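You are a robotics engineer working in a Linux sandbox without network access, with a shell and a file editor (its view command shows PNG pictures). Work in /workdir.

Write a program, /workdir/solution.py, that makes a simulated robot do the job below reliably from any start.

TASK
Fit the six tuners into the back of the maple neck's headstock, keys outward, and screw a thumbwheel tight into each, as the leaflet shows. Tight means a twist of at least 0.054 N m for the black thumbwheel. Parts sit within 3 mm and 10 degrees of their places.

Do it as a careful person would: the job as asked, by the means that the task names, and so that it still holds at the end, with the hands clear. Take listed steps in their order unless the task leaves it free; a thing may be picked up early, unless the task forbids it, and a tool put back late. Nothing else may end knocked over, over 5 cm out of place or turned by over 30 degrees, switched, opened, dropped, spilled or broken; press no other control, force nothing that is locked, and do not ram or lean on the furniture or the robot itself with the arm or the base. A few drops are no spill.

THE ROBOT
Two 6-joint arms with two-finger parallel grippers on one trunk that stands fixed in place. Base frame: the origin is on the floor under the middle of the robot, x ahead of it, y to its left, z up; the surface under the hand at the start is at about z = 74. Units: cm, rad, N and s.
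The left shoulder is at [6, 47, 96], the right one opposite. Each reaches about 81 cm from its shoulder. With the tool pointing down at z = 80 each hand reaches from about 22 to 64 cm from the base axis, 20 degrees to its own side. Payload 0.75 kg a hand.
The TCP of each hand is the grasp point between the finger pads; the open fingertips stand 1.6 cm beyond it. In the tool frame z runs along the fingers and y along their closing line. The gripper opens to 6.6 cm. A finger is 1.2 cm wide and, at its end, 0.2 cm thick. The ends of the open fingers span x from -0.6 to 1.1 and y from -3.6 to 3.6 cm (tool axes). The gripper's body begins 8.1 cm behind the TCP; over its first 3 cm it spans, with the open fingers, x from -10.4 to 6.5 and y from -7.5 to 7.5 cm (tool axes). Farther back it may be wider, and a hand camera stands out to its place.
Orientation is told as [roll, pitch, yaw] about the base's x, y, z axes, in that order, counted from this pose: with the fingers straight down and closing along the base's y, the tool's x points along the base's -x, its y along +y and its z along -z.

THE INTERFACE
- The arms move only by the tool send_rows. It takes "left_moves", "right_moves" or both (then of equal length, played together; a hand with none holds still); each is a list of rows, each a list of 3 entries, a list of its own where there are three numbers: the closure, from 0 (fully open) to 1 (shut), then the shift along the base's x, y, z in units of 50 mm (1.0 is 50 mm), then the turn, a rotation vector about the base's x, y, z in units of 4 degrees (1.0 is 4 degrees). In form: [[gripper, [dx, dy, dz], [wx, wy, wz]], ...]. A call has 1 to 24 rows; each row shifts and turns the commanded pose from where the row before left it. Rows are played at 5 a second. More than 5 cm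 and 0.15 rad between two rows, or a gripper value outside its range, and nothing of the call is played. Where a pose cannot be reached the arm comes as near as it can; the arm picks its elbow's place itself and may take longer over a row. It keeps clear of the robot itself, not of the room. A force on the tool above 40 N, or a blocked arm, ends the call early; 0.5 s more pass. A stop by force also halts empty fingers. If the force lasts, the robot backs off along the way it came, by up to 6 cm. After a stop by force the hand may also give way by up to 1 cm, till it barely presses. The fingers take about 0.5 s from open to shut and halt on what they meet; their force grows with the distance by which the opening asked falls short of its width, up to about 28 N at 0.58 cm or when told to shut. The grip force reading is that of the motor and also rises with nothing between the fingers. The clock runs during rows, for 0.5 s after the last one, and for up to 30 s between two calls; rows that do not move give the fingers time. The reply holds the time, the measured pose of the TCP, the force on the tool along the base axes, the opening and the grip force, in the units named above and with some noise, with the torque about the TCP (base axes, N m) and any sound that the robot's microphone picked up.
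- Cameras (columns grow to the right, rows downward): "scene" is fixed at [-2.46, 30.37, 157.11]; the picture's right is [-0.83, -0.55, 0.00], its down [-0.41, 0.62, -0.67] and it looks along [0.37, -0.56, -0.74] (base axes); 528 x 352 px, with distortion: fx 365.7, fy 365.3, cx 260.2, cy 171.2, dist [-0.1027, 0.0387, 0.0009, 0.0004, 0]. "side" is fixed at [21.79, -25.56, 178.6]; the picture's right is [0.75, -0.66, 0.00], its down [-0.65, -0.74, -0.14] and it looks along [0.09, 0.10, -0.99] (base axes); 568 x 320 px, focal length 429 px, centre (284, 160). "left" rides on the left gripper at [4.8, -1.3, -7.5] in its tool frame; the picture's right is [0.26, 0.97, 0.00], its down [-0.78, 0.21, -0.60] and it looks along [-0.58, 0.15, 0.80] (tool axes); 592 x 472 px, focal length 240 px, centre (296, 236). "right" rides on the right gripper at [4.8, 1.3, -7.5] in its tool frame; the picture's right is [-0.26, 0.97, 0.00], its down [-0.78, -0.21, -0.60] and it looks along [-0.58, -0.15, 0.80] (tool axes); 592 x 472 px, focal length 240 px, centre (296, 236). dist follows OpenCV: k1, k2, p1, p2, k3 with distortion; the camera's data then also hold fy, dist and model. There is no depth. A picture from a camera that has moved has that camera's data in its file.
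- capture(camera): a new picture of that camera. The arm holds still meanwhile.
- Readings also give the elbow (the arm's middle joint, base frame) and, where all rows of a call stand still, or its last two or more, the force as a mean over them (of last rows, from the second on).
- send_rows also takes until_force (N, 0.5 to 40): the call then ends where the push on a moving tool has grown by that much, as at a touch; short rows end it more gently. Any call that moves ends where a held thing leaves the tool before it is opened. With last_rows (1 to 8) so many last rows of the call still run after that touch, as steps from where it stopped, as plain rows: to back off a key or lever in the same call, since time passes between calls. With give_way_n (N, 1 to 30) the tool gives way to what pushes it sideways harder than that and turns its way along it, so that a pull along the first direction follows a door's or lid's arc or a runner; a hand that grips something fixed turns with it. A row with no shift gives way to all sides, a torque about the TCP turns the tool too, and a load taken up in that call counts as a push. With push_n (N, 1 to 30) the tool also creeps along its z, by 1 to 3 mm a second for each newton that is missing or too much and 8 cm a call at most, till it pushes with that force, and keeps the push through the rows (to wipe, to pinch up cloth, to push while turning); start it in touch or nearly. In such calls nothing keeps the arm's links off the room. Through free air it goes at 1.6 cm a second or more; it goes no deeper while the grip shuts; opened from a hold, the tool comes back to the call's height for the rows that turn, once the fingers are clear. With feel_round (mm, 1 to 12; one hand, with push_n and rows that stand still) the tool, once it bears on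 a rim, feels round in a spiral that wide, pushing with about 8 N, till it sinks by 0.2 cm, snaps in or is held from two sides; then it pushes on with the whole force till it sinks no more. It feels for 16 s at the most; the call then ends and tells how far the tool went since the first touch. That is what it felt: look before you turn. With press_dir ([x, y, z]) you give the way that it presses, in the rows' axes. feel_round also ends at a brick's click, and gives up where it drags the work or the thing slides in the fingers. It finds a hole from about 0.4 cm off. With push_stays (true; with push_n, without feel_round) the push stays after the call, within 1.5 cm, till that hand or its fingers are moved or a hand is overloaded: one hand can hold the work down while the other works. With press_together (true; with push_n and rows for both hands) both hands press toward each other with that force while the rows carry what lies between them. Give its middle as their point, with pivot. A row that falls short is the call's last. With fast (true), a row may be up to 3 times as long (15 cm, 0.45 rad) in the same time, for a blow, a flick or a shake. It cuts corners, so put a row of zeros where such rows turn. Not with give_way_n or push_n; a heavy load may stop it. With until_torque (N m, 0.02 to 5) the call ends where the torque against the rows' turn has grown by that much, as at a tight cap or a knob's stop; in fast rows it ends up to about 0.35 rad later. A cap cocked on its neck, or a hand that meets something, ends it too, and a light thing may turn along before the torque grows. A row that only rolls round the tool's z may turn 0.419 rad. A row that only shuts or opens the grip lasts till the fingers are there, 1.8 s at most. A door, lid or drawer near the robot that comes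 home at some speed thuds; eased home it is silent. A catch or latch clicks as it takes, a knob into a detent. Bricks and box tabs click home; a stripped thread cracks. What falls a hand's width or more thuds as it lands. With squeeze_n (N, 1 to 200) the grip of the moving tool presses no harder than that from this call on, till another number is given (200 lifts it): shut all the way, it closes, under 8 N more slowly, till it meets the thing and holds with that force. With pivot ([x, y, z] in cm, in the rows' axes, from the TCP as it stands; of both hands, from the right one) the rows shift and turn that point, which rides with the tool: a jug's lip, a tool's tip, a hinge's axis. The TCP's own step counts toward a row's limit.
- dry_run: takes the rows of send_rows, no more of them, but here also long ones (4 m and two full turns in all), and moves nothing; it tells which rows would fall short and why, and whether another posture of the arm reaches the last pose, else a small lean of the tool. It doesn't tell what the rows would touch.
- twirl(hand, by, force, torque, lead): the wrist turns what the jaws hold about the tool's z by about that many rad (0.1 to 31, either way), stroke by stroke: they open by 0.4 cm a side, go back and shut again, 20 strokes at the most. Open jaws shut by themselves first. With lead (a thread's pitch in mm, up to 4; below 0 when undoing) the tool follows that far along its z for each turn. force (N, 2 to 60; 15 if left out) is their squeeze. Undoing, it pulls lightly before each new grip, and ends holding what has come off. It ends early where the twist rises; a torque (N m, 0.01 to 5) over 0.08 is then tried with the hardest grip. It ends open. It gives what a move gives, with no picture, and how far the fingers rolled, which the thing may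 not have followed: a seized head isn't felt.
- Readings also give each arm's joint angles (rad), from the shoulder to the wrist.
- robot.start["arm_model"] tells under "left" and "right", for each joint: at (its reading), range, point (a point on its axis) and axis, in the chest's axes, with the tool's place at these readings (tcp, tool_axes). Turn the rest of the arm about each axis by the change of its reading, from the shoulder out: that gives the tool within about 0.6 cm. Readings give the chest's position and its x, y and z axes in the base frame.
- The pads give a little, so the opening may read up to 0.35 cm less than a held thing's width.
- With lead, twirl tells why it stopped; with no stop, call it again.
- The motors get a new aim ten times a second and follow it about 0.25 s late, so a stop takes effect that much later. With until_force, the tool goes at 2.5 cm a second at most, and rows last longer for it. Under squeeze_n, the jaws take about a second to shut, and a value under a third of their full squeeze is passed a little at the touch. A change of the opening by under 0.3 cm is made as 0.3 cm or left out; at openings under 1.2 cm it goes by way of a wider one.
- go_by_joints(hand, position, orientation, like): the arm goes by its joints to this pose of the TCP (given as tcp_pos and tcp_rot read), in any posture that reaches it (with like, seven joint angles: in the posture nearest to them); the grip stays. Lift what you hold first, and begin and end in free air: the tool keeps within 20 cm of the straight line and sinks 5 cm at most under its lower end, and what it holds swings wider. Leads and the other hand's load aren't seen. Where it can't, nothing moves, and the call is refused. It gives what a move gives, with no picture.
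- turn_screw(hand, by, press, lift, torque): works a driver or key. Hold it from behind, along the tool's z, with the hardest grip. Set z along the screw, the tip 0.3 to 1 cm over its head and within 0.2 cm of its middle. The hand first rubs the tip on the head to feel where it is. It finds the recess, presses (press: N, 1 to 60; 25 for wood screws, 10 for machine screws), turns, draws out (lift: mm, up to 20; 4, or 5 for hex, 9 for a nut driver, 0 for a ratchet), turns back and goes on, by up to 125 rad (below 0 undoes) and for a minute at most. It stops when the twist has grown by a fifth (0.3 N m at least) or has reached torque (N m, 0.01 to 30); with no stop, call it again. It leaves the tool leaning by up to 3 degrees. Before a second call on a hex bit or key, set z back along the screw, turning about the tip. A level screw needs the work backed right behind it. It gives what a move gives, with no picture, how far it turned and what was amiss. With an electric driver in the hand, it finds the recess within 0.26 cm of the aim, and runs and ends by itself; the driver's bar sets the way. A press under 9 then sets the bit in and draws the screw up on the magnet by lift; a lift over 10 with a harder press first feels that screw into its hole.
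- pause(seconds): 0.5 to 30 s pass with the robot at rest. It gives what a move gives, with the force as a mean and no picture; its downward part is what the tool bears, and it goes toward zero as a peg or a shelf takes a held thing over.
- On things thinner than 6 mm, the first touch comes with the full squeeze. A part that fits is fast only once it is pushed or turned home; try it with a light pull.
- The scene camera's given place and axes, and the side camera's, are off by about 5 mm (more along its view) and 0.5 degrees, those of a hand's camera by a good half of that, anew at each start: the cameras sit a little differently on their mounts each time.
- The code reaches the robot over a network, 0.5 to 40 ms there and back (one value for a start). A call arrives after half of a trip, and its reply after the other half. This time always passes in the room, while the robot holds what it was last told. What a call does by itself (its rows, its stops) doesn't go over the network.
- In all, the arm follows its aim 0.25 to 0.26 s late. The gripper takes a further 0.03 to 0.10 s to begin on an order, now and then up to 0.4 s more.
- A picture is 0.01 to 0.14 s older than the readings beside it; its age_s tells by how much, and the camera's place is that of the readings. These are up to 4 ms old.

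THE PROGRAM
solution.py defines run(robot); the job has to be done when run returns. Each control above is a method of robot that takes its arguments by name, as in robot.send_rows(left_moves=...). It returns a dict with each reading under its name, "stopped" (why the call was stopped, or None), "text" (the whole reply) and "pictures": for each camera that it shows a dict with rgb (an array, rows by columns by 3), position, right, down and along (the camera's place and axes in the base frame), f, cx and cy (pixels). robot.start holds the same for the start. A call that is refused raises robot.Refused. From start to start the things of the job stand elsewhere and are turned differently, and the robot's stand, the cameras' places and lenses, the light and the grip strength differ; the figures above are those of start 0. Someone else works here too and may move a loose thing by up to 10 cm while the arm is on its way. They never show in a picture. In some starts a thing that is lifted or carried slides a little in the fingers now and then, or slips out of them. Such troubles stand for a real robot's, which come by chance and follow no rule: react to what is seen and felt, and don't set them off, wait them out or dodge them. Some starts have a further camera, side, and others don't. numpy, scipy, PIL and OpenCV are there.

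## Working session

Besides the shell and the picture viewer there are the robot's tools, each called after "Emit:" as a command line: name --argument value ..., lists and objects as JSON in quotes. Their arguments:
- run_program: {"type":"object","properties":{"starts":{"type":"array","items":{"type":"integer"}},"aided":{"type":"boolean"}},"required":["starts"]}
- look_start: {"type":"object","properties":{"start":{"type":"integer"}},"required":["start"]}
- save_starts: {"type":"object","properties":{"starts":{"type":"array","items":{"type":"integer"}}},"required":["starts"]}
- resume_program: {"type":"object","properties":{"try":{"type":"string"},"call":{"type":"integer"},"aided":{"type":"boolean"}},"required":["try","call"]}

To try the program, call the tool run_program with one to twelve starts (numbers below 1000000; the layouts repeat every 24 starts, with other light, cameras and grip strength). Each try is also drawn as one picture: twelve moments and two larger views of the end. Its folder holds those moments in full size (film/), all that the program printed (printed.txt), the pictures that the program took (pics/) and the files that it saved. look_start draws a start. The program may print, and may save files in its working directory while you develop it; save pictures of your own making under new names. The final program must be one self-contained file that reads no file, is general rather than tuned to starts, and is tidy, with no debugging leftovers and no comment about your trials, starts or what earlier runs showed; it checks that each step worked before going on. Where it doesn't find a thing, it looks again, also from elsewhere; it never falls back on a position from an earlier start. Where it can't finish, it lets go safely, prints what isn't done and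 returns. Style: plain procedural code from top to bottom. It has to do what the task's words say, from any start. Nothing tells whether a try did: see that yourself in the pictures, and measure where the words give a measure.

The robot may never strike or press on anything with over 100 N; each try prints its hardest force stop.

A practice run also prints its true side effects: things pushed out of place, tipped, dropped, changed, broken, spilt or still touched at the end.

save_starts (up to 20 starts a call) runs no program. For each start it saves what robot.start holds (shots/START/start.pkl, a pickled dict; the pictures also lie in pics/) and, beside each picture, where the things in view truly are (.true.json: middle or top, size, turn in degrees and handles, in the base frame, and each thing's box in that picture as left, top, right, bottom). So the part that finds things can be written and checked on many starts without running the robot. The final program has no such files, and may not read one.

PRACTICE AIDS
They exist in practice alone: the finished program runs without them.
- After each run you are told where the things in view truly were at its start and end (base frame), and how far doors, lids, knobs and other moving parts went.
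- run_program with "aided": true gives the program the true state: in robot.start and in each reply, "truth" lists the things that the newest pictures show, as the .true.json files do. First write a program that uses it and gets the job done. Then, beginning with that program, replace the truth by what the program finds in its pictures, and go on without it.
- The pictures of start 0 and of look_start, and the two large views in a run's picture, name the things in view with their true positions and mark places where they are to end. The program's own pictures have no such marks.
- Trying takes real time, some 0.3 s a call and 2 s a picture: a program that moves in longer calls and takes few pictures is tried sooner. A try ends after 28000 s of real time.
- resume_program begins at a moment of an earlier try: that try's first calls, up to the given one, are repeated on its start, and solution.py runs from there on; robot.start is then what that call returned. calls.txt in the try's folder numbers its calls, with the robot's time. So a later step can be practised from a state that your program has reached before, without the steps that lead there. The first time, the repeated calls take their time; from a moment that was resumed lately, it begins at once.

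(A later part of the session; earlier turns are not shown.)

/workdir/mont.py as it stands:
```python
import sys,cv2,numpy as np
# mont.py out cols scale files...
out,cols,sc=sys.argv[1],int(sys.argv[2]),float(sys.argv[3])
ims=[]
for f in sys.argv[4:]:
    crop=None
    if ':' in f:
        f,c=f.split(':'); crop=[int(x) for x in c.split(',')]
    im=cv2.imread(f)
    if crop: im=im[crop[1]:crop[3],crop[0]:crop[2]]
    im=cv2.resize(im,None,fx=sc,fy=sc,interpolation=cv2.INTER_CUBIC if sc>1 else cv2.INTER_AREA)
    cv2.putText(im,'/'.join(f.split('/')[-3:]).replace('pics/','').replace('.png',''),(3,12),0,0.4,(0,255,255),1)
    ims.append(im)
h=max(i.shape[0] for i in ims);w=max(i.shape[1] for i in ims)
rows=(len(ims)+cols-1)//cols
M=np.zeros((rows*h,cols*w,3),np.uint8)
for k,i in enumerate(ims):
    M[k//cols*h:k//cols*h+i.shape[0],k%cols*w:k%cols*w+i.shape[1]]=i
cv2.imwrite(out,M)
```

View /workdir/v/a.png

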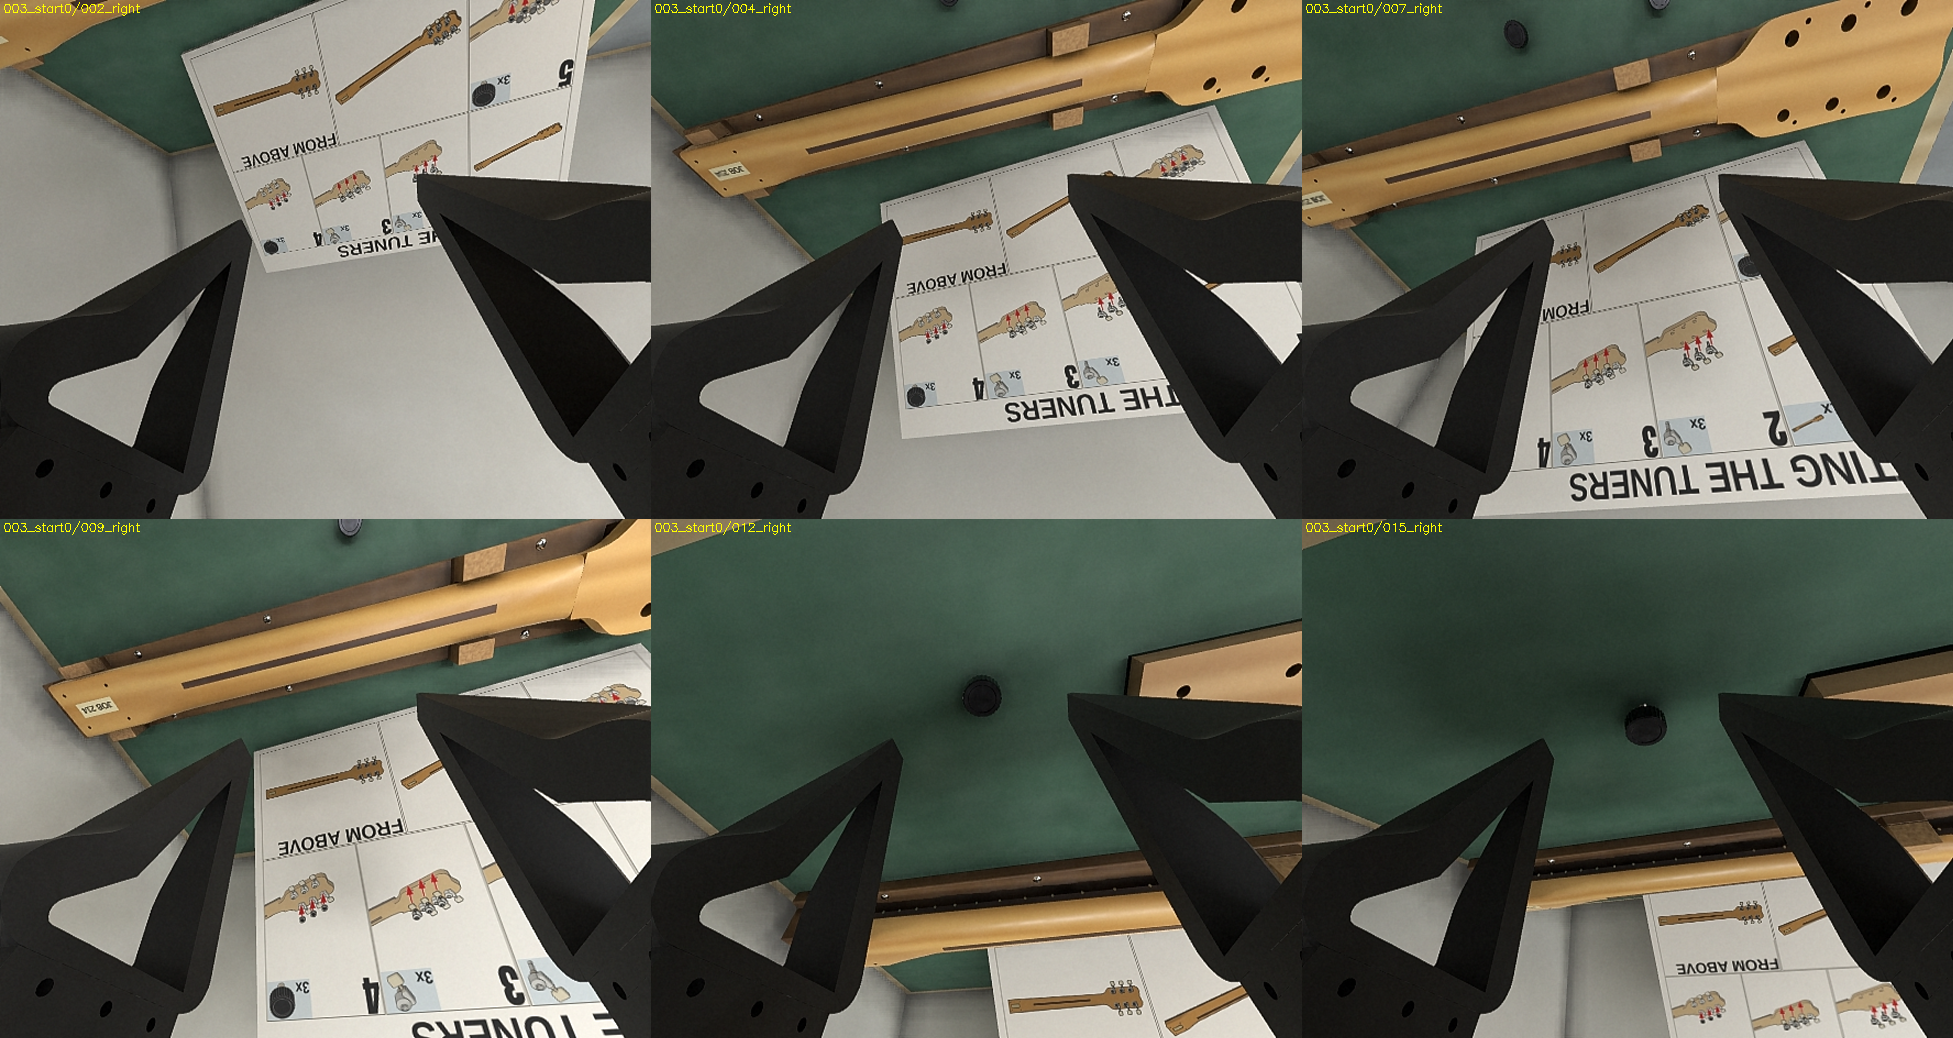

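View /workdir/runs/003_start0/film.png

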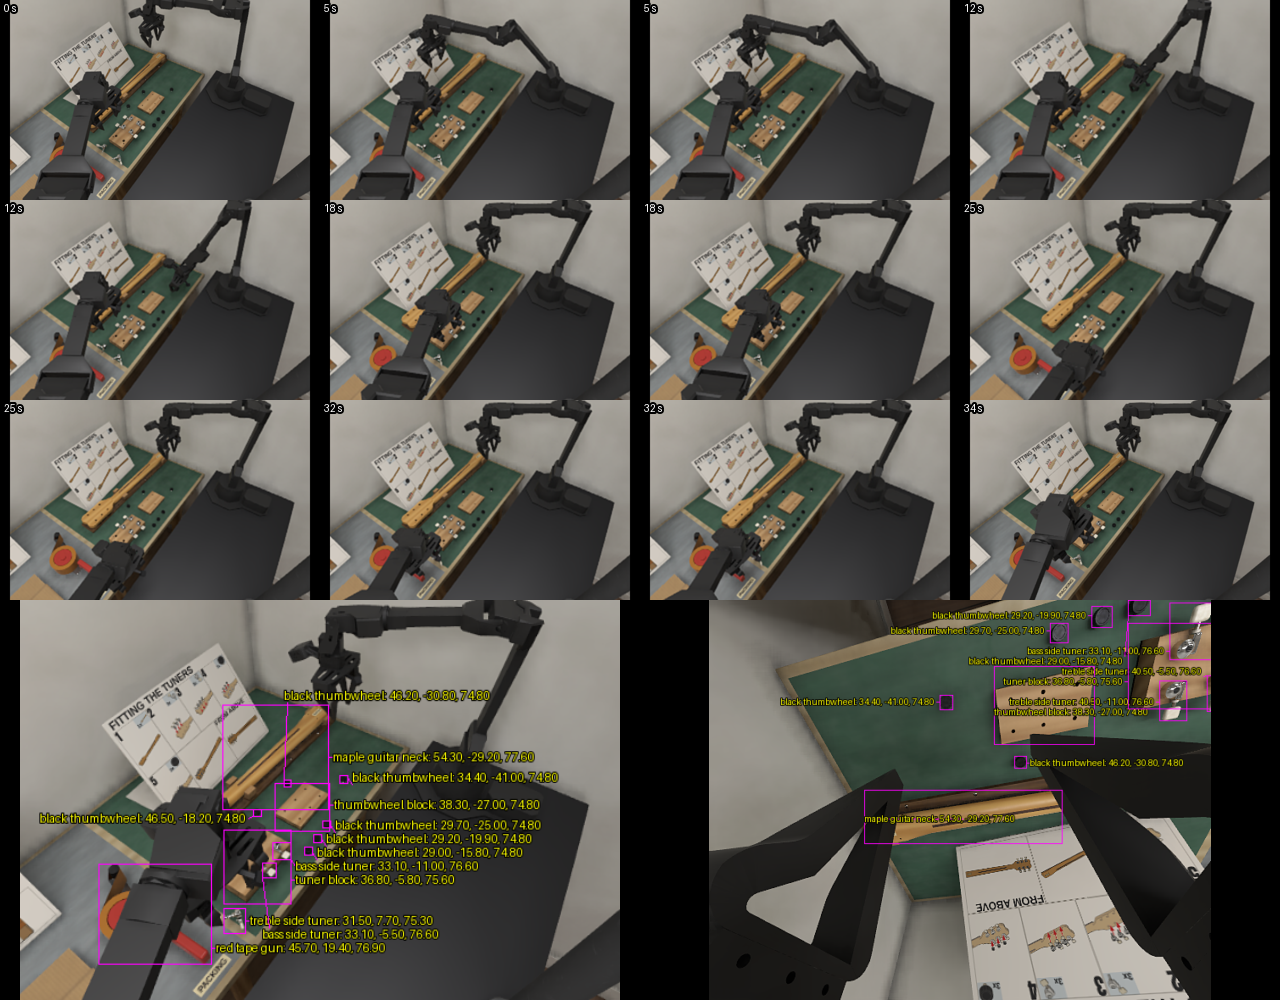

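```bash
cd /workdir; python3 - <<'E'
import cv2,numpy as np
a=cv2.imread('runs/003_start0/pics/007_right.png')[250:472,150:520][::-1,::-1]
b=cv2.imread('runs/003_start0/pics/009_right.png')[250:472,220:590][::-1,::-1]
c=cv2.imread('runs/003_start0/pics/002_right.png')[0:222,170:540][::-1,::-1]
d=cv2.imread('runs/003_start0/pics/004_right.png')[90:312,200:570][::-1,::-1]
M=np.vstack([np.hstack([a,b]),np.hstack([c,d])])
cv2.imwrite('v/a.png',cv2.resize(M,None,fx=2.6,fy=2.6,interpolation=cv2.INTER_CUBIC))
E
python3 mont.py v/b.png 3 1.1 runs/003_start0/pics/{018,020,024,032,034,039}_left.png
```

```text
(no output)
```

View /workdir/v/a.png

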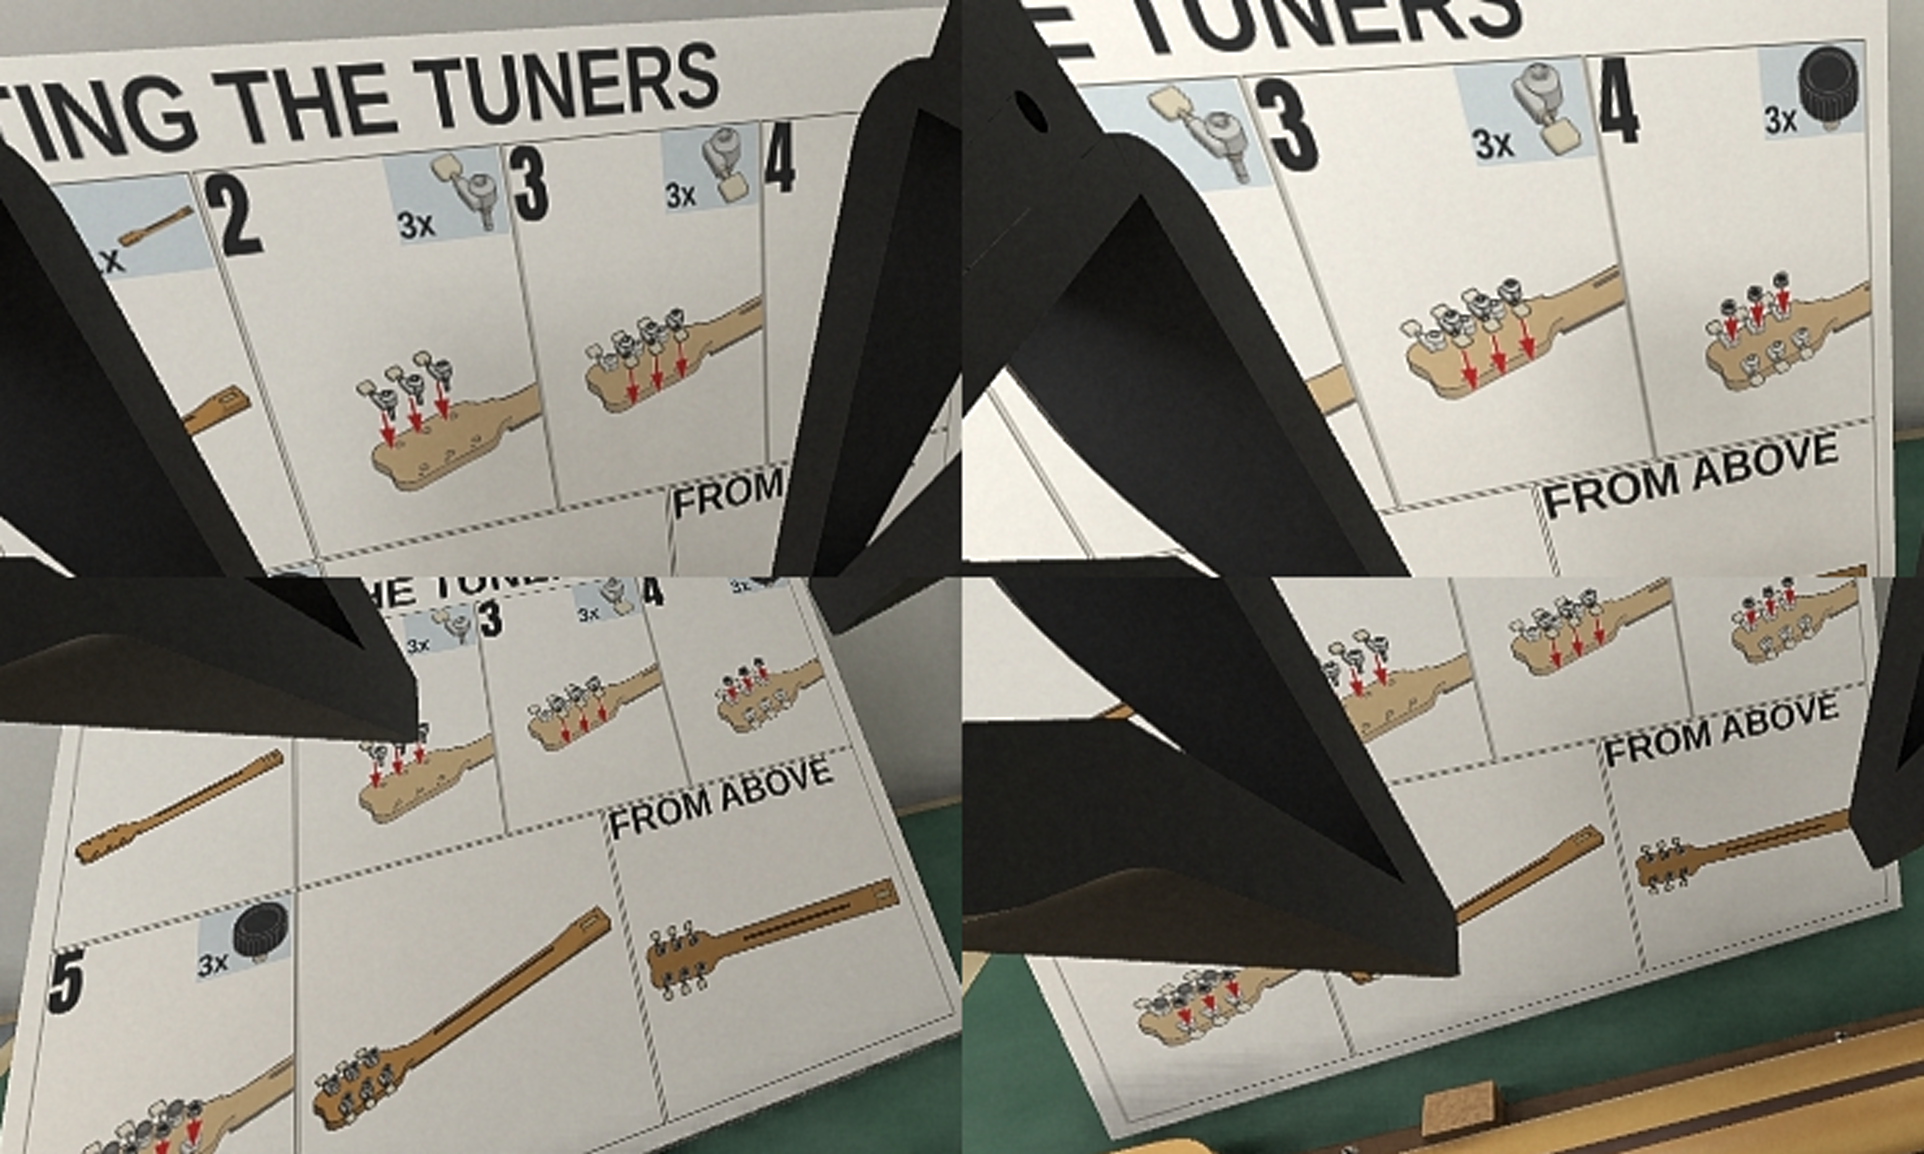

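```bash
cd /workdir; cat > lib0.py <<'E'
import numpy as np, cv2, pickle, json, time
from scipy.spatial.transform import Rotation as Rot
np.set_printoptions(precision=3,suppress=True,linewidth=200)
R0=np.diag([-1.,1.,-1.])
ACT=[0,1,3,4,5,6]
def rv(w): return cv2.Rodrigues(np.asarray(w,float))[0]
def lg(R): return Rot.from_matrix(R).as_rotvec()
def rpy2R(r): return Rot.from_euler('xyz',r).as_matrix()@R0
def pose(rd,h): return np.array(rd[h+'_tcp_pos'],float), rpy2R(rd[h+'_tcp_rot'])
def leanR(az,lean,flip=False):
    "tool z leans by lean toward azimuth az; camera on the near/low side unless flip"
    R=rv([0,0,np.radians(az)])@rv([0,-np.radians(lean),0])@R0
    return R@rv([0,0,np.pi]) if flip else R
class Kin:
    def __init__(s,start,h):
        m=start['arm_model'][h]; c=np.array([0,0,96.])
        s.at=np.array(m['at'])[ACT]; s.pt=np.array(m['point'])[ACT]+c
        s.ax=np.array(m['axis'])[ACT]; s.ax/=np.linalg.norm(s.ax,axis=1)[:,None]
        s.rng=np.array(m['range'])[ACT]; s.p0=np.array(m['tcp'])+c
        s.R0=Rot.from_matrix(np.array(m['tool_axes']).T).as_matrix()
    def fk(s,q,jac=False):
        R=np.eye(3);t=np.zeros(3);A=[];P=[]
        for i in range(6):
            A.append(R@s.ax[i]);P.append(R@s.pt[i]+t)
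            Ri=rv(s.ax[i]*(q[i]-s.at[i])); t=t+R@(s.pt[i]-Ri@s.pt[i]); R=R@Ri
        p=R@s.p0+t
        if not jac: return p,R@s.R0
        A=np.array(A);P=np.array(P)
        return p,R@s.R0,np.vstack([np.cross(A,p-P).T,A.T])
    def ik(s,p,R,q):
        q=np.array(q,float)
        for _ in range(60):
            pp,RR,J=s.fk(q,True); e=np.r_[p-pp,20*lg(R@RR.T)]; J[3:]*=20
            if np.abs(e).max()<1e-4: return q
            d=np.linalg.solve(J.T@J+1e-2*np.eye(6),J.T@e); q+=d*min(1,.3/np.abs(d).max()); q[2]=max(q[2],.21)
        return None
LOG=[]
class Arm:
    def __init__(s,robot,h):
        s.r=robot;s.h=h;s.p,s.R=pose(robot.start,h);s.g=0.;s.rd=robot.start;s.k=Kin(robot.start,h)
    def q(s): return np.array(s.rd[s.h+'_joint angles'])[ACT]
    def pose(s): return pose(s.rd,s.h)
    def rows(s,p,R,g=None,step=4.,rstep=0.14,n=None):
        d=np.array(p)-s.p; w=lg(R@s.R.T)
        if n is None: n=max(1,int(np.ceil(max(np.linalg.norm(d)/step,np.linalg.norm(w)/rstep))))
        g=s.g if g is None else g
        return [[g,list(d/n/5),list(w/n/np.radians(4))] for _ in range(n)]
    def go(s,p=None,R=None,g=None,hold=1,step=4.,rstep=.14,n=None,**kw):
        R=s.R if R is None else R
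        p=s.p if p is None else p
        rows=s.rows(p,R,g,step,rstep,n); g=rows[0][0]
        rows+= [[g,[0,0,0],[0,0,0]]]*hold
        while rows:
            s.rd=s.r.send_rows(**{s.h+'_moves':rows[:24]},**kw); rows=rows[24:]
            if s.rd['stopped'] or 'short' in s.rd['text'] or 'reach' in s.rd['text']: print('!!',s.rd['stopped'],[l for l in s.rd['text'].split('\n') if not l.startswith(('left_','right_','chest','time'))])
        s.p=np.array(p,float);s.R=R;s.g=g
        LOG.append(dict(kind='go',h=s.h,p=s.p,R=s.R,g=g,rd={k:v for k,v in s.rd.items() if k!='pictures'}))
        return s.rd
    def settle(s,p,R,n=4,gain=.8):
        s.go(p,R)
        for i in range(n):
            pp,RR=s.pose(); e=p-pp; w=lg(R@RR.T)
            if np.linalg.norm(e)<.08 and np.linalg.norm(w)<.01: break
            s.go(s.p+gain*e,rv(gain*w)@s.R)
    def snap(s,tag='',cam=None):
        cam=cam or s.h
        c=s.r.capture(camera=cam); pic=c['pictures'][cam]
        LOG.append(dict(kind='pic',tag=tag,h=s.h,cam=cam,pic=pic,p=s.p,R=s.R,g=s.g,truth=c.get('truth'),rd={k:v for k,v in s.rd.items() if k!='pictures'}))
        return pic
    def rep(a,tag=''):
        p,Rm=a.pose()
        print(tag,'cmd',a.p.round(2),'err',(p-a.p).round(2),'dang',np.degrees(lg(Rm@a.R.T)).round(1),'q',a.q(),'F',a.rd[a.h+'_contact_force'],'w',a.rd[a.h+'_gripper_width'])
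def dump(): pickle.dump(LOG,open('log.pkl','wb'))
E
cat > e2.py <<'E'
def run(robot):
    L=Arm(robot,'left');R=Arm(robot,'right')
    print(np.abs(R.k.fk(R.q())[0]-R.pose()[0]))
    L.go([30,25,100],leanR(0,0))
    d=robot.dry_run(right_moves=R.rows([56.8,-1.5,81],leanR(40,0),n=1)); print(d['text'])
    d=robot.dry_run(right_moves=R.rows([56.8,-1.5,81],leanR(40,25),n=1)); print(d['text'])
    d=robot.dry_run(right_moves=R.rows([66.8,-1.5,81],leanR(40,55),n=1)); print(d['text'])
    H=np.array([49.3,-11,79])
    for az,le,dz,dx,dy in [(0,0,12,0,-4),(0,0,7,0,-2),(0,0,4,0,-2),(40,10,5,0,0),(40,25,5,0,0),(40,40,7,0,0),(80,25,5,0,0),(0,25,5,0,0),(-30,10,5,0,-2),(90,10,5,0,-2),(40,10,4,2,3)]:
        R.go(H+[dx,dy,dz],leanR(az,le));R.rep();R.snap('head')
        print('   fk err',R.k.fk(R.q())[0]-R.pose()[0])
    T=np.array([38.1,-6.1,78.6])
    R.go(T+[0,-2,8],leanR(0,0))
    for az,le,dz,dx,dy in [(0,0,6,-2,-2),(0,0,3,0,0),(45,0,3,0,0),(90,0,3,0,0),(135,0,3,-2,-2),(45,-15,3,-3,-3),(-45,0,3,0,0),(-90,0,3,-2,0),(0,25,4,0,0)]:
        R.go(T+[dx,dy,dz],leanR(az,le));R.rep();R.snap('block')
    T=np.array([36.7,-21.2,75.3])
    R.go(T+[0,0,10],leanR(0,0))
    for az,le in [(0,0),(45,0),(90,0),(135,0),(90,-25),(0,-25),(-45,0),(-90,0),(-135,0),(-90,15),(0,15)]:
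        R.go(T+[0,0,4.5],leanR(az,le));R.rep();R.snap('lie')
    R.go([35,-30,92],leanR(0,0))
    for g in [0,.3,.5,.7,.85,1]:
        R.go(g=g,hold=3);R.rep();R.snap('fing')
    R.go(g=0)
    dump()
E
cat lib0.py e2.py > solution.py
```

```text
(no output)
```

Emit:
run_program --starts '[8]' --aided true

```text
start 8: the program ran to its end; ended at 83 s after 82 calls; force stops 0; side effects: none; picture: runs/004_start8/film.png
truly, at the start (base frame, cm): treble side tuner middle [36.4, -0.9, 76.6], turned -72.0 degrees; treble side tuner middle [38.1, -6.1, 76.6], turned -72.0 degrees; treble side tuner middle [39.9, -11.3, 76.6], turned -72.0 degrees; bass side tuner middle [29.4, -3.2, 76.6], turned -72.0 degrees; bass side tuner middle [31.1, -8.4, 76.6], turned -72.0 degrees; bass side tuner middle [36.7, -21.2, 75.3], turned -7.0 degrees; black thumbwheel middle [41.8, -19.8, 74.8], turned -151.0 degrees; black thumbwheel middle [39.2, -50.2, 74.8], turned 156.0 degrees; black thumbwheel middle [31.9, -54.2, 74.8], turned 135.0 degrees; black thumbwheel middle [27.1, -21.9, 74.8], turned 170.0 degrees; black thumbwheel middle [35.9, -44.1, 74.8], turned -82.0 degrees; black thumbwheel middle [37.9, -57.1, 74.8], turned 130.0 degrees; tuner block middle [34.7, -7.4, 75.6], turned -72.0 degrees; red tape gun middle [40.7, 14.4, 76.9], turned 2.0 degrees; maple guitar neck middle [49.3, -34.2, 77.6], turned -90.0 degrees; thumbwheel block middle [33.3, -32.0, 74.8], turned -90.0 degrees
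truly, at the end (base frame, cm): treble side tuner middle [36.4, -0.9, 76.6], turned -72.0 degrees; treble side tuner middle [38.0, -6.1, 76.6], turned -69.0 degrees; treble side tuner middle [39.9, -11.3, 76.6], turned -72.0 degrees; bass side tuner middle [29.4, -3.2, 76.6], turned -72.0 degrees; bass side tuner middle [31.2, -8.3, 76.6], turned -76.0 degrees; bass side tuner middle [36.7, -21.2, 75.3], turned -7.0 degrees; black thumbwheel middle [41.8, -19.8, 74.8], turned -151.0 degrees; black thumbwheel middle [39.2, -50.2, 74.8], turned 156.0 degrees; black thumbwheel middle [31.9, -54.2, 74.8], turned 135.0 degrees; black thumbwheel middle [27.1, -21.9, 74.8], turned 170.0 degrees; black thumbwheel middle [35.9, -44.1, 74.8], turned -82.0 degrees; black thumbwheel middle [37.9, -57.1, 74.8], turned 130.0 degrees; thumbwheel block middle [33.3, -32.0, 74.8], turned -90.0 degrees; maple guitar neck middle [49.3, -34.2, 77.6], turned -90.0 degrees; tuner block middle [34.7, -7.4, 75.6], turned -72.0 degrees; brown carton right bottom flap middle [29.8, 34.0, 74.4], turned to -0.0 degrees (shut 90.0, open 0.0)
truly, parts that move: brown carton right bottom flap turns from 90 (shut) to 0 (open) degrees: -0 at the start, -0 to -0 on the way, -0 at the end; brown carton back bottom flap turns from 90 (shut) to 0 (open) degrees: 0 at the start, 0 to 0 on the way, 0 at the end; brown carton right wall turns from 90 (shut) to 0 (open) degrees: 2 at the start, 2 to 2 on the way, 2 at the end
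1.74] dang [-1.9  0.9 -0.5] q [ 1.044  0.646  1.541 -0.52   0.838  1.375] F [7.8, 12.6, -6.2] w 6.61
 cmd [ 36.7 -21.2  79.8] err [ 0.17 -0.12  0.3 ] dang [ 0.1 -0.5  0.3] q [ 0.695  0.44   1.885 -0.003  0.81   0.693] F [0.7, 0.6, 5.0] w 6.61
 cmd [ 36.7 -21.2  79.8] err [ 0.05 -0.03  0.23] dang [ 0.5 -0.1 -0.1] q [ 0.695  0.44   1.888  0.007  0.808 -0.096] F [3.5, 4.1, 2.8] w 6.61
 cmd [ 36.7 -21.2  79.8] err [-0.08 -0.19  0.23] dang [ 0.5  0.6 -0.3] q [ 0.689  0.44   1.887  0.017  0.817 -0.888] F [-6.6, -5.2, 2.2] w 6.61
 cmd [ 36.7 -21.2  79.8] err [-0.18 -0.32  0.14] dang [-0.4  1.3 -0.4] q [ 0.689  0.449  1.878  0.014  0.838 -1.67 ] F [-7.2, -5.9, 2.7] w 6.61
 cmd [ 36.7 -21.2  79.8] err [-0.1  -0.4   0.16] dang [ 0.3  1.  -0.2] q [ 0.829  0.625  1.621 -0.29   1.248 -0.602] F [-8.2, -11.3, 1.8] w 6.61
 cmd [ 36.7 -21.2  79.8] err [-0.35 -0.4  -1.17] dang [-1.2  1.4  0.7] q [0.583 0.689 1.56  0.236 1.304 0.464] F [13.3, 10.1, -5.9] w 6.61
 cmd [ 36.7 -21.2  79.8] err [-0.18 -0.49 -0.99] dang [-1.5  1.   0.3] q [ 0.698  0.475  1.88  -0.012  0.819  1.485] F [11.0, 8.5, -6.2] w 6.61
 cmd [ 36.7 -21.2  79.8] err [-0.34 -0.63 -0.93] dang [-2.2  1.3  0.5] q [ 0.7    0.475  1.88  -0.019  0.831  2.276] F [2.1, 0.4, -5.2] w 6.61
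 cmd [ 36.7 -21.2  79.8] err [-0.44 -0.56 -0.76] dang [-2.3  1.9  0.4] q [ 0.7    0.473  1.873 -0.014  0.845  3.058] F [-1.9, -0.9, -5.6] w 6.61
 cmd [ 36.7 -21.2  79.8] err [-0.11 -0.37  0.25] dang [-1.2  0.4 -0.1] q [ 0.791  0.546  1.723 -0.218  1.089  2.484] F [-9.6, -9.6, 2.4] w 6.61
 cmd [ 36.7 -21.2  79.8] err [-0.34 -0.42 -0.84] dang [-1.3  0.7  0.3] q [ 0.792  0.396  2.051 -0.365  0.564  1.082] F [5.8, 7.2, -5.8] w 6.61
 cmd [ 35. -30.  92.] err [-0.25 -0.1  -1.17] dang [-0.8  1.2  0.4] q [ 0.532  0.059  2.026 -0.002  1.082  0.525] F [0.4, 1.5, -8.3] w 6.61
 cmd [ 35. -30.  92.] err [-0.2  -0.1  -1.03] dang [-0.6  1.1  0.5] q [0.531 0.058 2.025 0.    1.082 0.522] F [3.6, 3.2, -5.0] w 4.58
 cmd [ 35. -30.  92.] err [-0.21 -0.07 -0.98] dang [-0.6  1.1  0.4] q [0.531 0.056 2.023 0.002 1.084 0.522] F [-1.2, 0.4, -7.7] w 3.29
 cmd [ 35. -30.  92.] err [-0.18 -0.05 -0.93] dang [-0.5  1.1  0.4] q [0.531 0.056 2.023 0.002 1.084 0.522] F [-1.4, 0.3, -7.0] w 1.99
 cmd [ 35. -30.  92.] err [-0.13 -0.12 -0.87] dang [-0.7  0.9  0.3] q [ 0.531  0.056  2.021 -0.003  1.086  0.525] F [0.9, -0.7, -7.1] w 1.01
 cmd [ 35. -30.  92.] err [-0.12 -0.1  -0.84] dang [-0.6  0.9  0.3] q [ 0.531  0.056  2.021 -0.002  1.086  0.525] F [3.6, 2.7, -3.7] w 0.0
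```

```bash
cd /workdir; cut -c1-330 runs/004_start8/printed.txt | head -45; ls runs/004_start8; cat > sheet.py <<'E'
import sys,pickle,cv2,numpy as np
# sheet.py run tagprefix cols scale crop [idx]
run,tag,cols,sc=sys.argv[1],sys.argv[2],int(sys.argv[3]),float(sys.argv[4])
crop=[int(x) for x in sys.argv[5].split(',')] if len(sys.argv)>5 and sys.argv[5]!='-' else None
L=[e for e in pickle.load(open(run+'/log.pkl','rb')) if e['kind']=='pic']
sel=[(i,e) for i,e in enumerate(L) if e['tag'].startswith(tuple(tag.split(',')))]
if len(sys.argv)>6: sel=[(i,e) for i,e in sel if i in eval(sys.argv[6])]
ims=[]
for i,e in sel:
    im=e['pic']['rgb'][:,:,::-1].copy()
    if crop: im=im[crop[1]:crop[3],crop[0]:crop[2]]
    im=cv2.resize(im,None,fx=sc,fy=sc,interpolation=cv2.INTER_CUBIC if sc>1 else cv2.INTER_AREA)
    cv2.putText(im,f"{i} {e['tag']}",(3,14),0,0.5,(0,255,255),1); ims.append(im)
h=max(i.shape[0] for i in ims);w=max(i.shape[1] for i in ims)
M=np.zeros(((len(ims)+cols-1)//cols*h,cols*w,3),np.uint8)
for k,i in enumerate(ims): M[k//cols*h:k//cols*h+i.shape[0],k%cols*w:k%cols*w+i.shape[1]]=i
cv2.imwrite('v/a.png',M)
E
python3 sheet.py runs/004_start8 head 3 1.1 0,0,592,340
```

```text
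[0.034 0.004 0.01 ]
right hand would fall short: row 1 (row 1: the arm is stretched; short by 10.3 cm and 0.157 rad; no clear posture reaches the last pose from here)
every row is in reach
right hand would fall short: row 1 (row 1: joint 2 at its end (1 is at the shoulder); short by 0.4 cm and 0.0 rad; no clear posture reaches the last pose from here)
 cmd [ 49.3 -15.   91. ] err [-0.05 -0.71 -0.14] dang [-0.2  0.3 -0.1] q [0.627 0.696 1.019 0.002 1.431 0.627] F [-16.0, -12.7, -1.8] w 6.61
   fk err [-0.02   0.077  0.055]
 cmd [ 49.3 -13.   86. ] err [-0.19 -0.65 -0.18] dang [-0.3  0.4 -0.1] q [0.658 0.792 1.016 0.    1.342 0.66 ] F [-14.2, -11.9, 0.5] w 6.61
   fk err [ 0.039 -0.003 -0.014]
 cmd [ 49.3 -13.   83. ] err [-0.04 -0.42  0.14] dang [ 0.2 -0.2 -0.1] q [0.66  0.822 1.051 0.    1.264 0.66 ] F [2.9, 2.6, 4.5] w 6.61
   fk err [ 0.007 -0.004  0.013]
 cmd [ 49.3 -11.   84. ] err [-0.36 -0.73 -2.21] dang [-1.5  2.  -0.4] q [ 0.688  0.777  1.19   0.003  1.042 -0.007] F [17.9, 13.4, -3.7] w 6.61
   fk err [-0.018  0.086  0.045]
 cmd [ 49.3 -11.   84. ] err [-0.4  -0.58 -2.17] dang [-1.1  1.8  0.1] q [ 0.688  0.639  1.506  0.014  0.599 -0.019] F [14.8, 11.8, -5.0] w 6.61
   fk err [-0.045  0.018 -0.013]
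 cmd [ 49.3 -11.   86. ] err [-0.31 -0.5  -2.08] dang [-1.2  1.7  0. ] q [ 0.688  0.534  1.728  0.038  0.22  -0.045] F [11.8, 9.4, -5.8] w 6.61
   fk err [-0.018  0.044 -0.034]
 cmd [ 49.3 -11.   84. ] err [-0.38 -0.27 -0.11] dang [0.4 0.9 0.3] q [ 0.578  0.67   1.381  0.447  0.845 -1.079] F [-15.6, -8.9, 0.5] w 6.61
   fk err [-0.017 -0.01  -0.003]
 cmd [ 49.3 -11.   84. ] err [-0.19 -0.48 -0.16] dang [-0.1 -0.2  0.1] q [ 0.799  0.661  1.398 -0.435  0.815  1.056] F [-9.7, -11.9, 1.3] w 6.61
   fk err [0.016 0.004 0.044]
 cmd [ 49.3 -13.   84. ] err [-0.38 -0.09 -0.11] dang [-0.8 -0.4  0.4] q [ 0.733  0.773  1.129 -0.192  1.194  1.314] F [-14.5, -13.7, 0.7] w 6.61
   fk err [ 0.033 -0.017  0.037]
 cmd [ 49.3 -13.   84. ] err [-0.35 -0.17 -0.27] dang [0.4 1.  0. ] q [ 0.609  0.745  1.187  0.175  1.126 -1.03 ] F [-12.0, -7.7, 1.7] w 6.61
   fk err [-0.012 -0.031  0.034]
 cmd [51.3 -8.  83. ] err [-0.07 -0.34 -0.24] dang [ 0.4  0.3 -0. ] q [0.705 0.89  0.946 0.007 1.133 0.005] F [-18.2, -16.3, -0.2] w 6.61
   fk err [-0.036 -0.031 -0.048]
 cmd [36.1 -8.1 84.6] err [-0.12 -0.71 -1.61] dang [-2.   1.   0.2] q [ 0.908  0.635  1.408 -0.009  1.136  0.908] F [12.6, 14.6, -3.8] w 6.61
 cmd [38.1 -6.1 81.6] err [-0.39 -0.49 -0.13] dang [-0.7 -0.   0.2] q [ 0.908  0.731  1.285 -0.009  1.136  0.908] F [-9.7, -13.2, 3.1] w 6.61
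 cmd [38.1 -6.1 81.6] err [-0.3  -0.39 -0.14] dang [-0.1  0.1  0. ] q [0.906 0.731 1.283 0.    1.129 0.119] F [-8.7, -10.1, 2.3] w 6.61
 cmd [38.1 -6.1 81.6] err [-0.27 -0.36 -0.03] dang [-0.1  0.9 -0.1] q [ 0.901  0.738  1.269  0.012  1.147 -0.674] F [-7.4, -10.3, 1.4] w 6.61
 cmd [36.1 -8.1 81.6] err [-0.32 -0.65 -1.69] dang [-2.1  2.6 -0.3] q [ 0.904  0.696  1.41   0.014  1.091 -1.456] F [12.5, 14.2, -4.8] w 6.61
 cmd [35.1 -9.1 81.6] err [-0.18 -0.26 -0.08] dang [0.3 0.1 0.3] q [0.902 0.775 1.223 0.033 1.401 0.099] F [-11.0, -12.9, 0.3] w 6.61
 cmd [38.1 -6.1 81.6] err [-0.41 -0.71 -1.77] dang [-2.5  0.9  0.1] q [ 0.909  0.775  1.262 -0.016  1.148  1.698] F [4.2, 4.3, -3.2] w 6.61
 cmd [36.1 -6.1 81.6] err [-0.29 -0.63 -1.88] dang [-3.1  1.5  0.2] q [ 0.937  0.752  1.311 -0.012  1.138  2.51 ] F [11.4, 17.2, -4.9] w 6.61
 cmd [38.1 -6.1 82.6] err [-0.18 -0.68 -1.74] dang [-1.9  0.9 -0.5] q [ 1.044  0.646  1.541 -0.52   0.838  1.375] F [7.8, 12.6, -6.2] w 6.61
 cmd [ 36.7 -21.2  79.8] err [ 0.17 -0.12  0.3 ] dang [ 0.1 -0.5  0.3] q [ 0.695  0.44   1.885 -0.003  0.81   0.693] F [0.7, 0.6, 5.0] w 6.61
 cmd [ 36.7 -21.2  79.8] err [ 0.05 -0.03  0.23] dang [ 0.5 -0.1 -0.1] q [ 0.695  0.44   1.888  0.007  0.808 -0.096] F [3.5, 4.1, 2.8] w 6.61
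 cmd [ 36.7 -21.2  79.8] err [-0.08 -0.19  0.23] dang [ 0.5  0.6 -0.3] q [ 0.689  0.44   1.887  0.017  0.817 -0.888] F [-6.6, -5.2, 2.2] w 6.61
 cmd [ 36.7 -21.2  79.8] err [-0.18 -0.32  0.14] dang [-0.4  1.3 -0.4] q [ 0.689  0.449  1.878  0.014  0.838 -1.67 ] F [-7.2, -5.9, 2.7] w 6.61
 cmd [ 36.7 -21.2  79.8] err [-0.1  -0.4   0.16] dang [ 0.3  1.  -0.2] q [ 0.829  0.625  1.621 -0.29   1.248 -0.602] F [-8.2, -11.3, 1.8] w 6.61
 cmd [ 36.7 -21.2  79.8] err [-0.35 -0.4  -1.17] dang [-1.2  1.4  0.7] q [0.583 0.689 1.56  0.236 1.304 0.464] F [13.3, 10.1, -5.9] w 6.61
 cmd [ 36.7 -21.2  79.8] err [-0.18 -0.49 -0.99] dang [-1.5  1.   0.3] q [ 0.698  0.475  1.88  -0.012  0.819  1.485] F [11.0, 8.5, -6.2] w 6.61
 cmd [ 36.7 -21.2  79.8] err [-0.34 -0.63 -0.93] dang [-2.2  1.3  0.5] q [ 0.7    0.475  1.88  -0.019  0.831  2.276] F [2.1, 0.4, -5.2] w 6.61
 cmd [ 36.7 -21.2  79.8] err [-0.44 -0.56 -0.76] dang [-2.3  1.9  0.4] q [ 0.7    0.473  1.873 -0.014  0.845  3.058] F [-1.9, -0.9, -5.6] w 6.61
 cmd [ 36.7 -21.2  79.8] err [-0.11 -0.37  0.25] dang [-1.2  0.4 -0.1] q [ 0.791  0.546  1.723 -0.218  1.089  2.484] F [-9.6, -9.6, 2.4] w 6.61
calls.txt
film
film.png
log.pkl
pics
printed.txt
solution.py
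```

View /workdir/v/a.png

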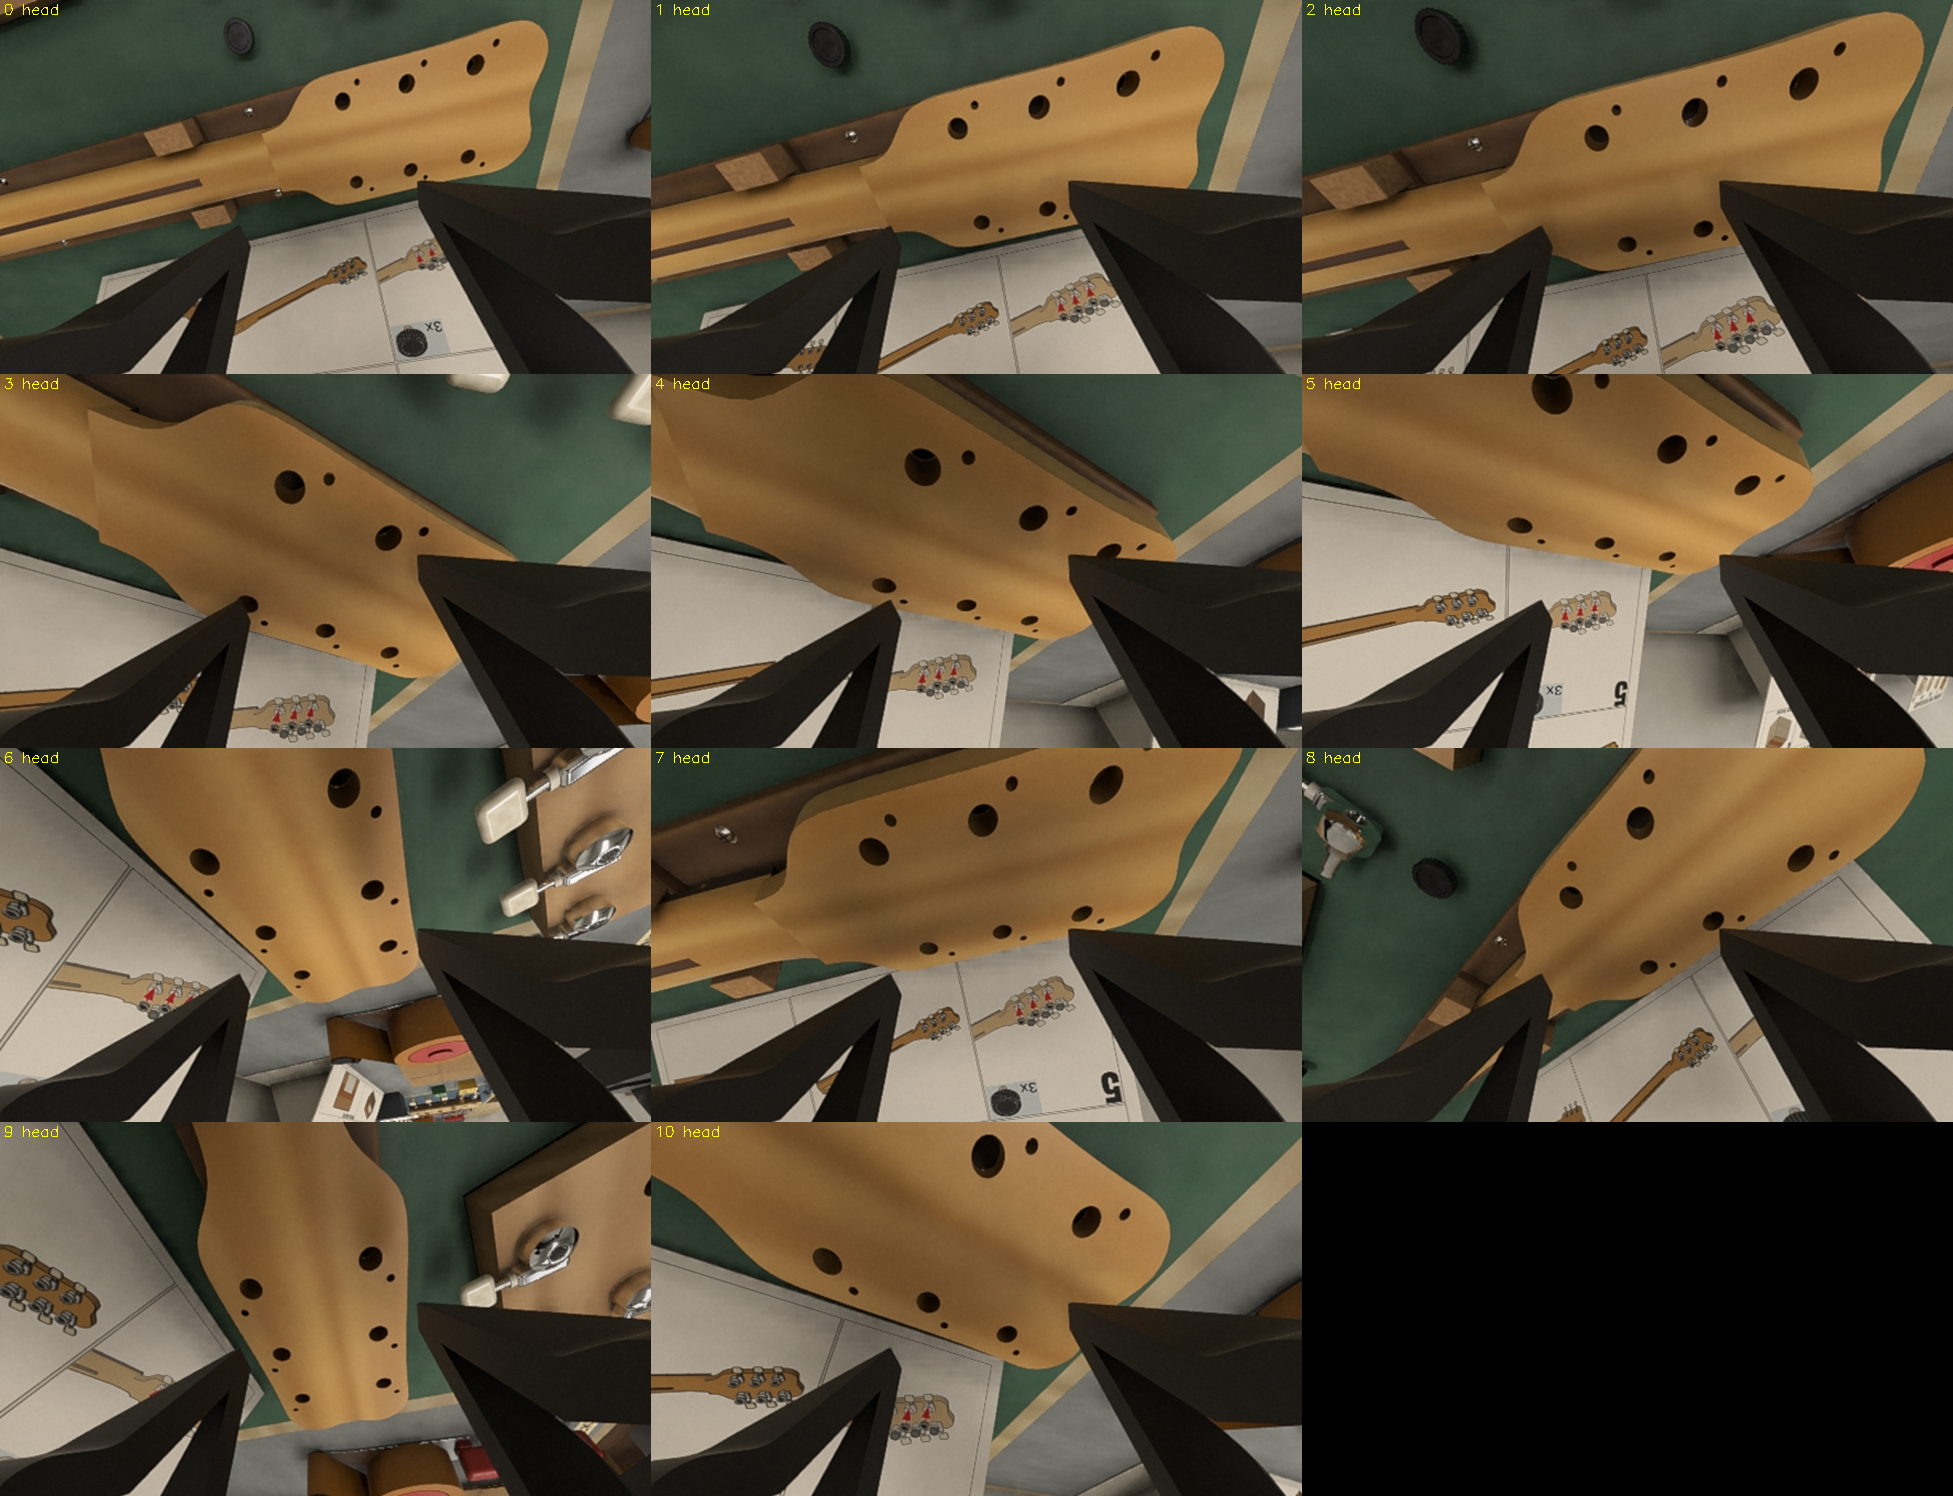

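```bash
cd /workdir; python3 sheet.py runs/004_start8 block 3 1.9 130,0,470,250; cp v/a.png v/b.png;  python3 sheet.py runs/004_start8 lie 4 2.6 210,80,400,260; cp v/a.png v/c.png; python3 sheet.py runs/004_start8 fing 3 1
```

```text
(no output)
```

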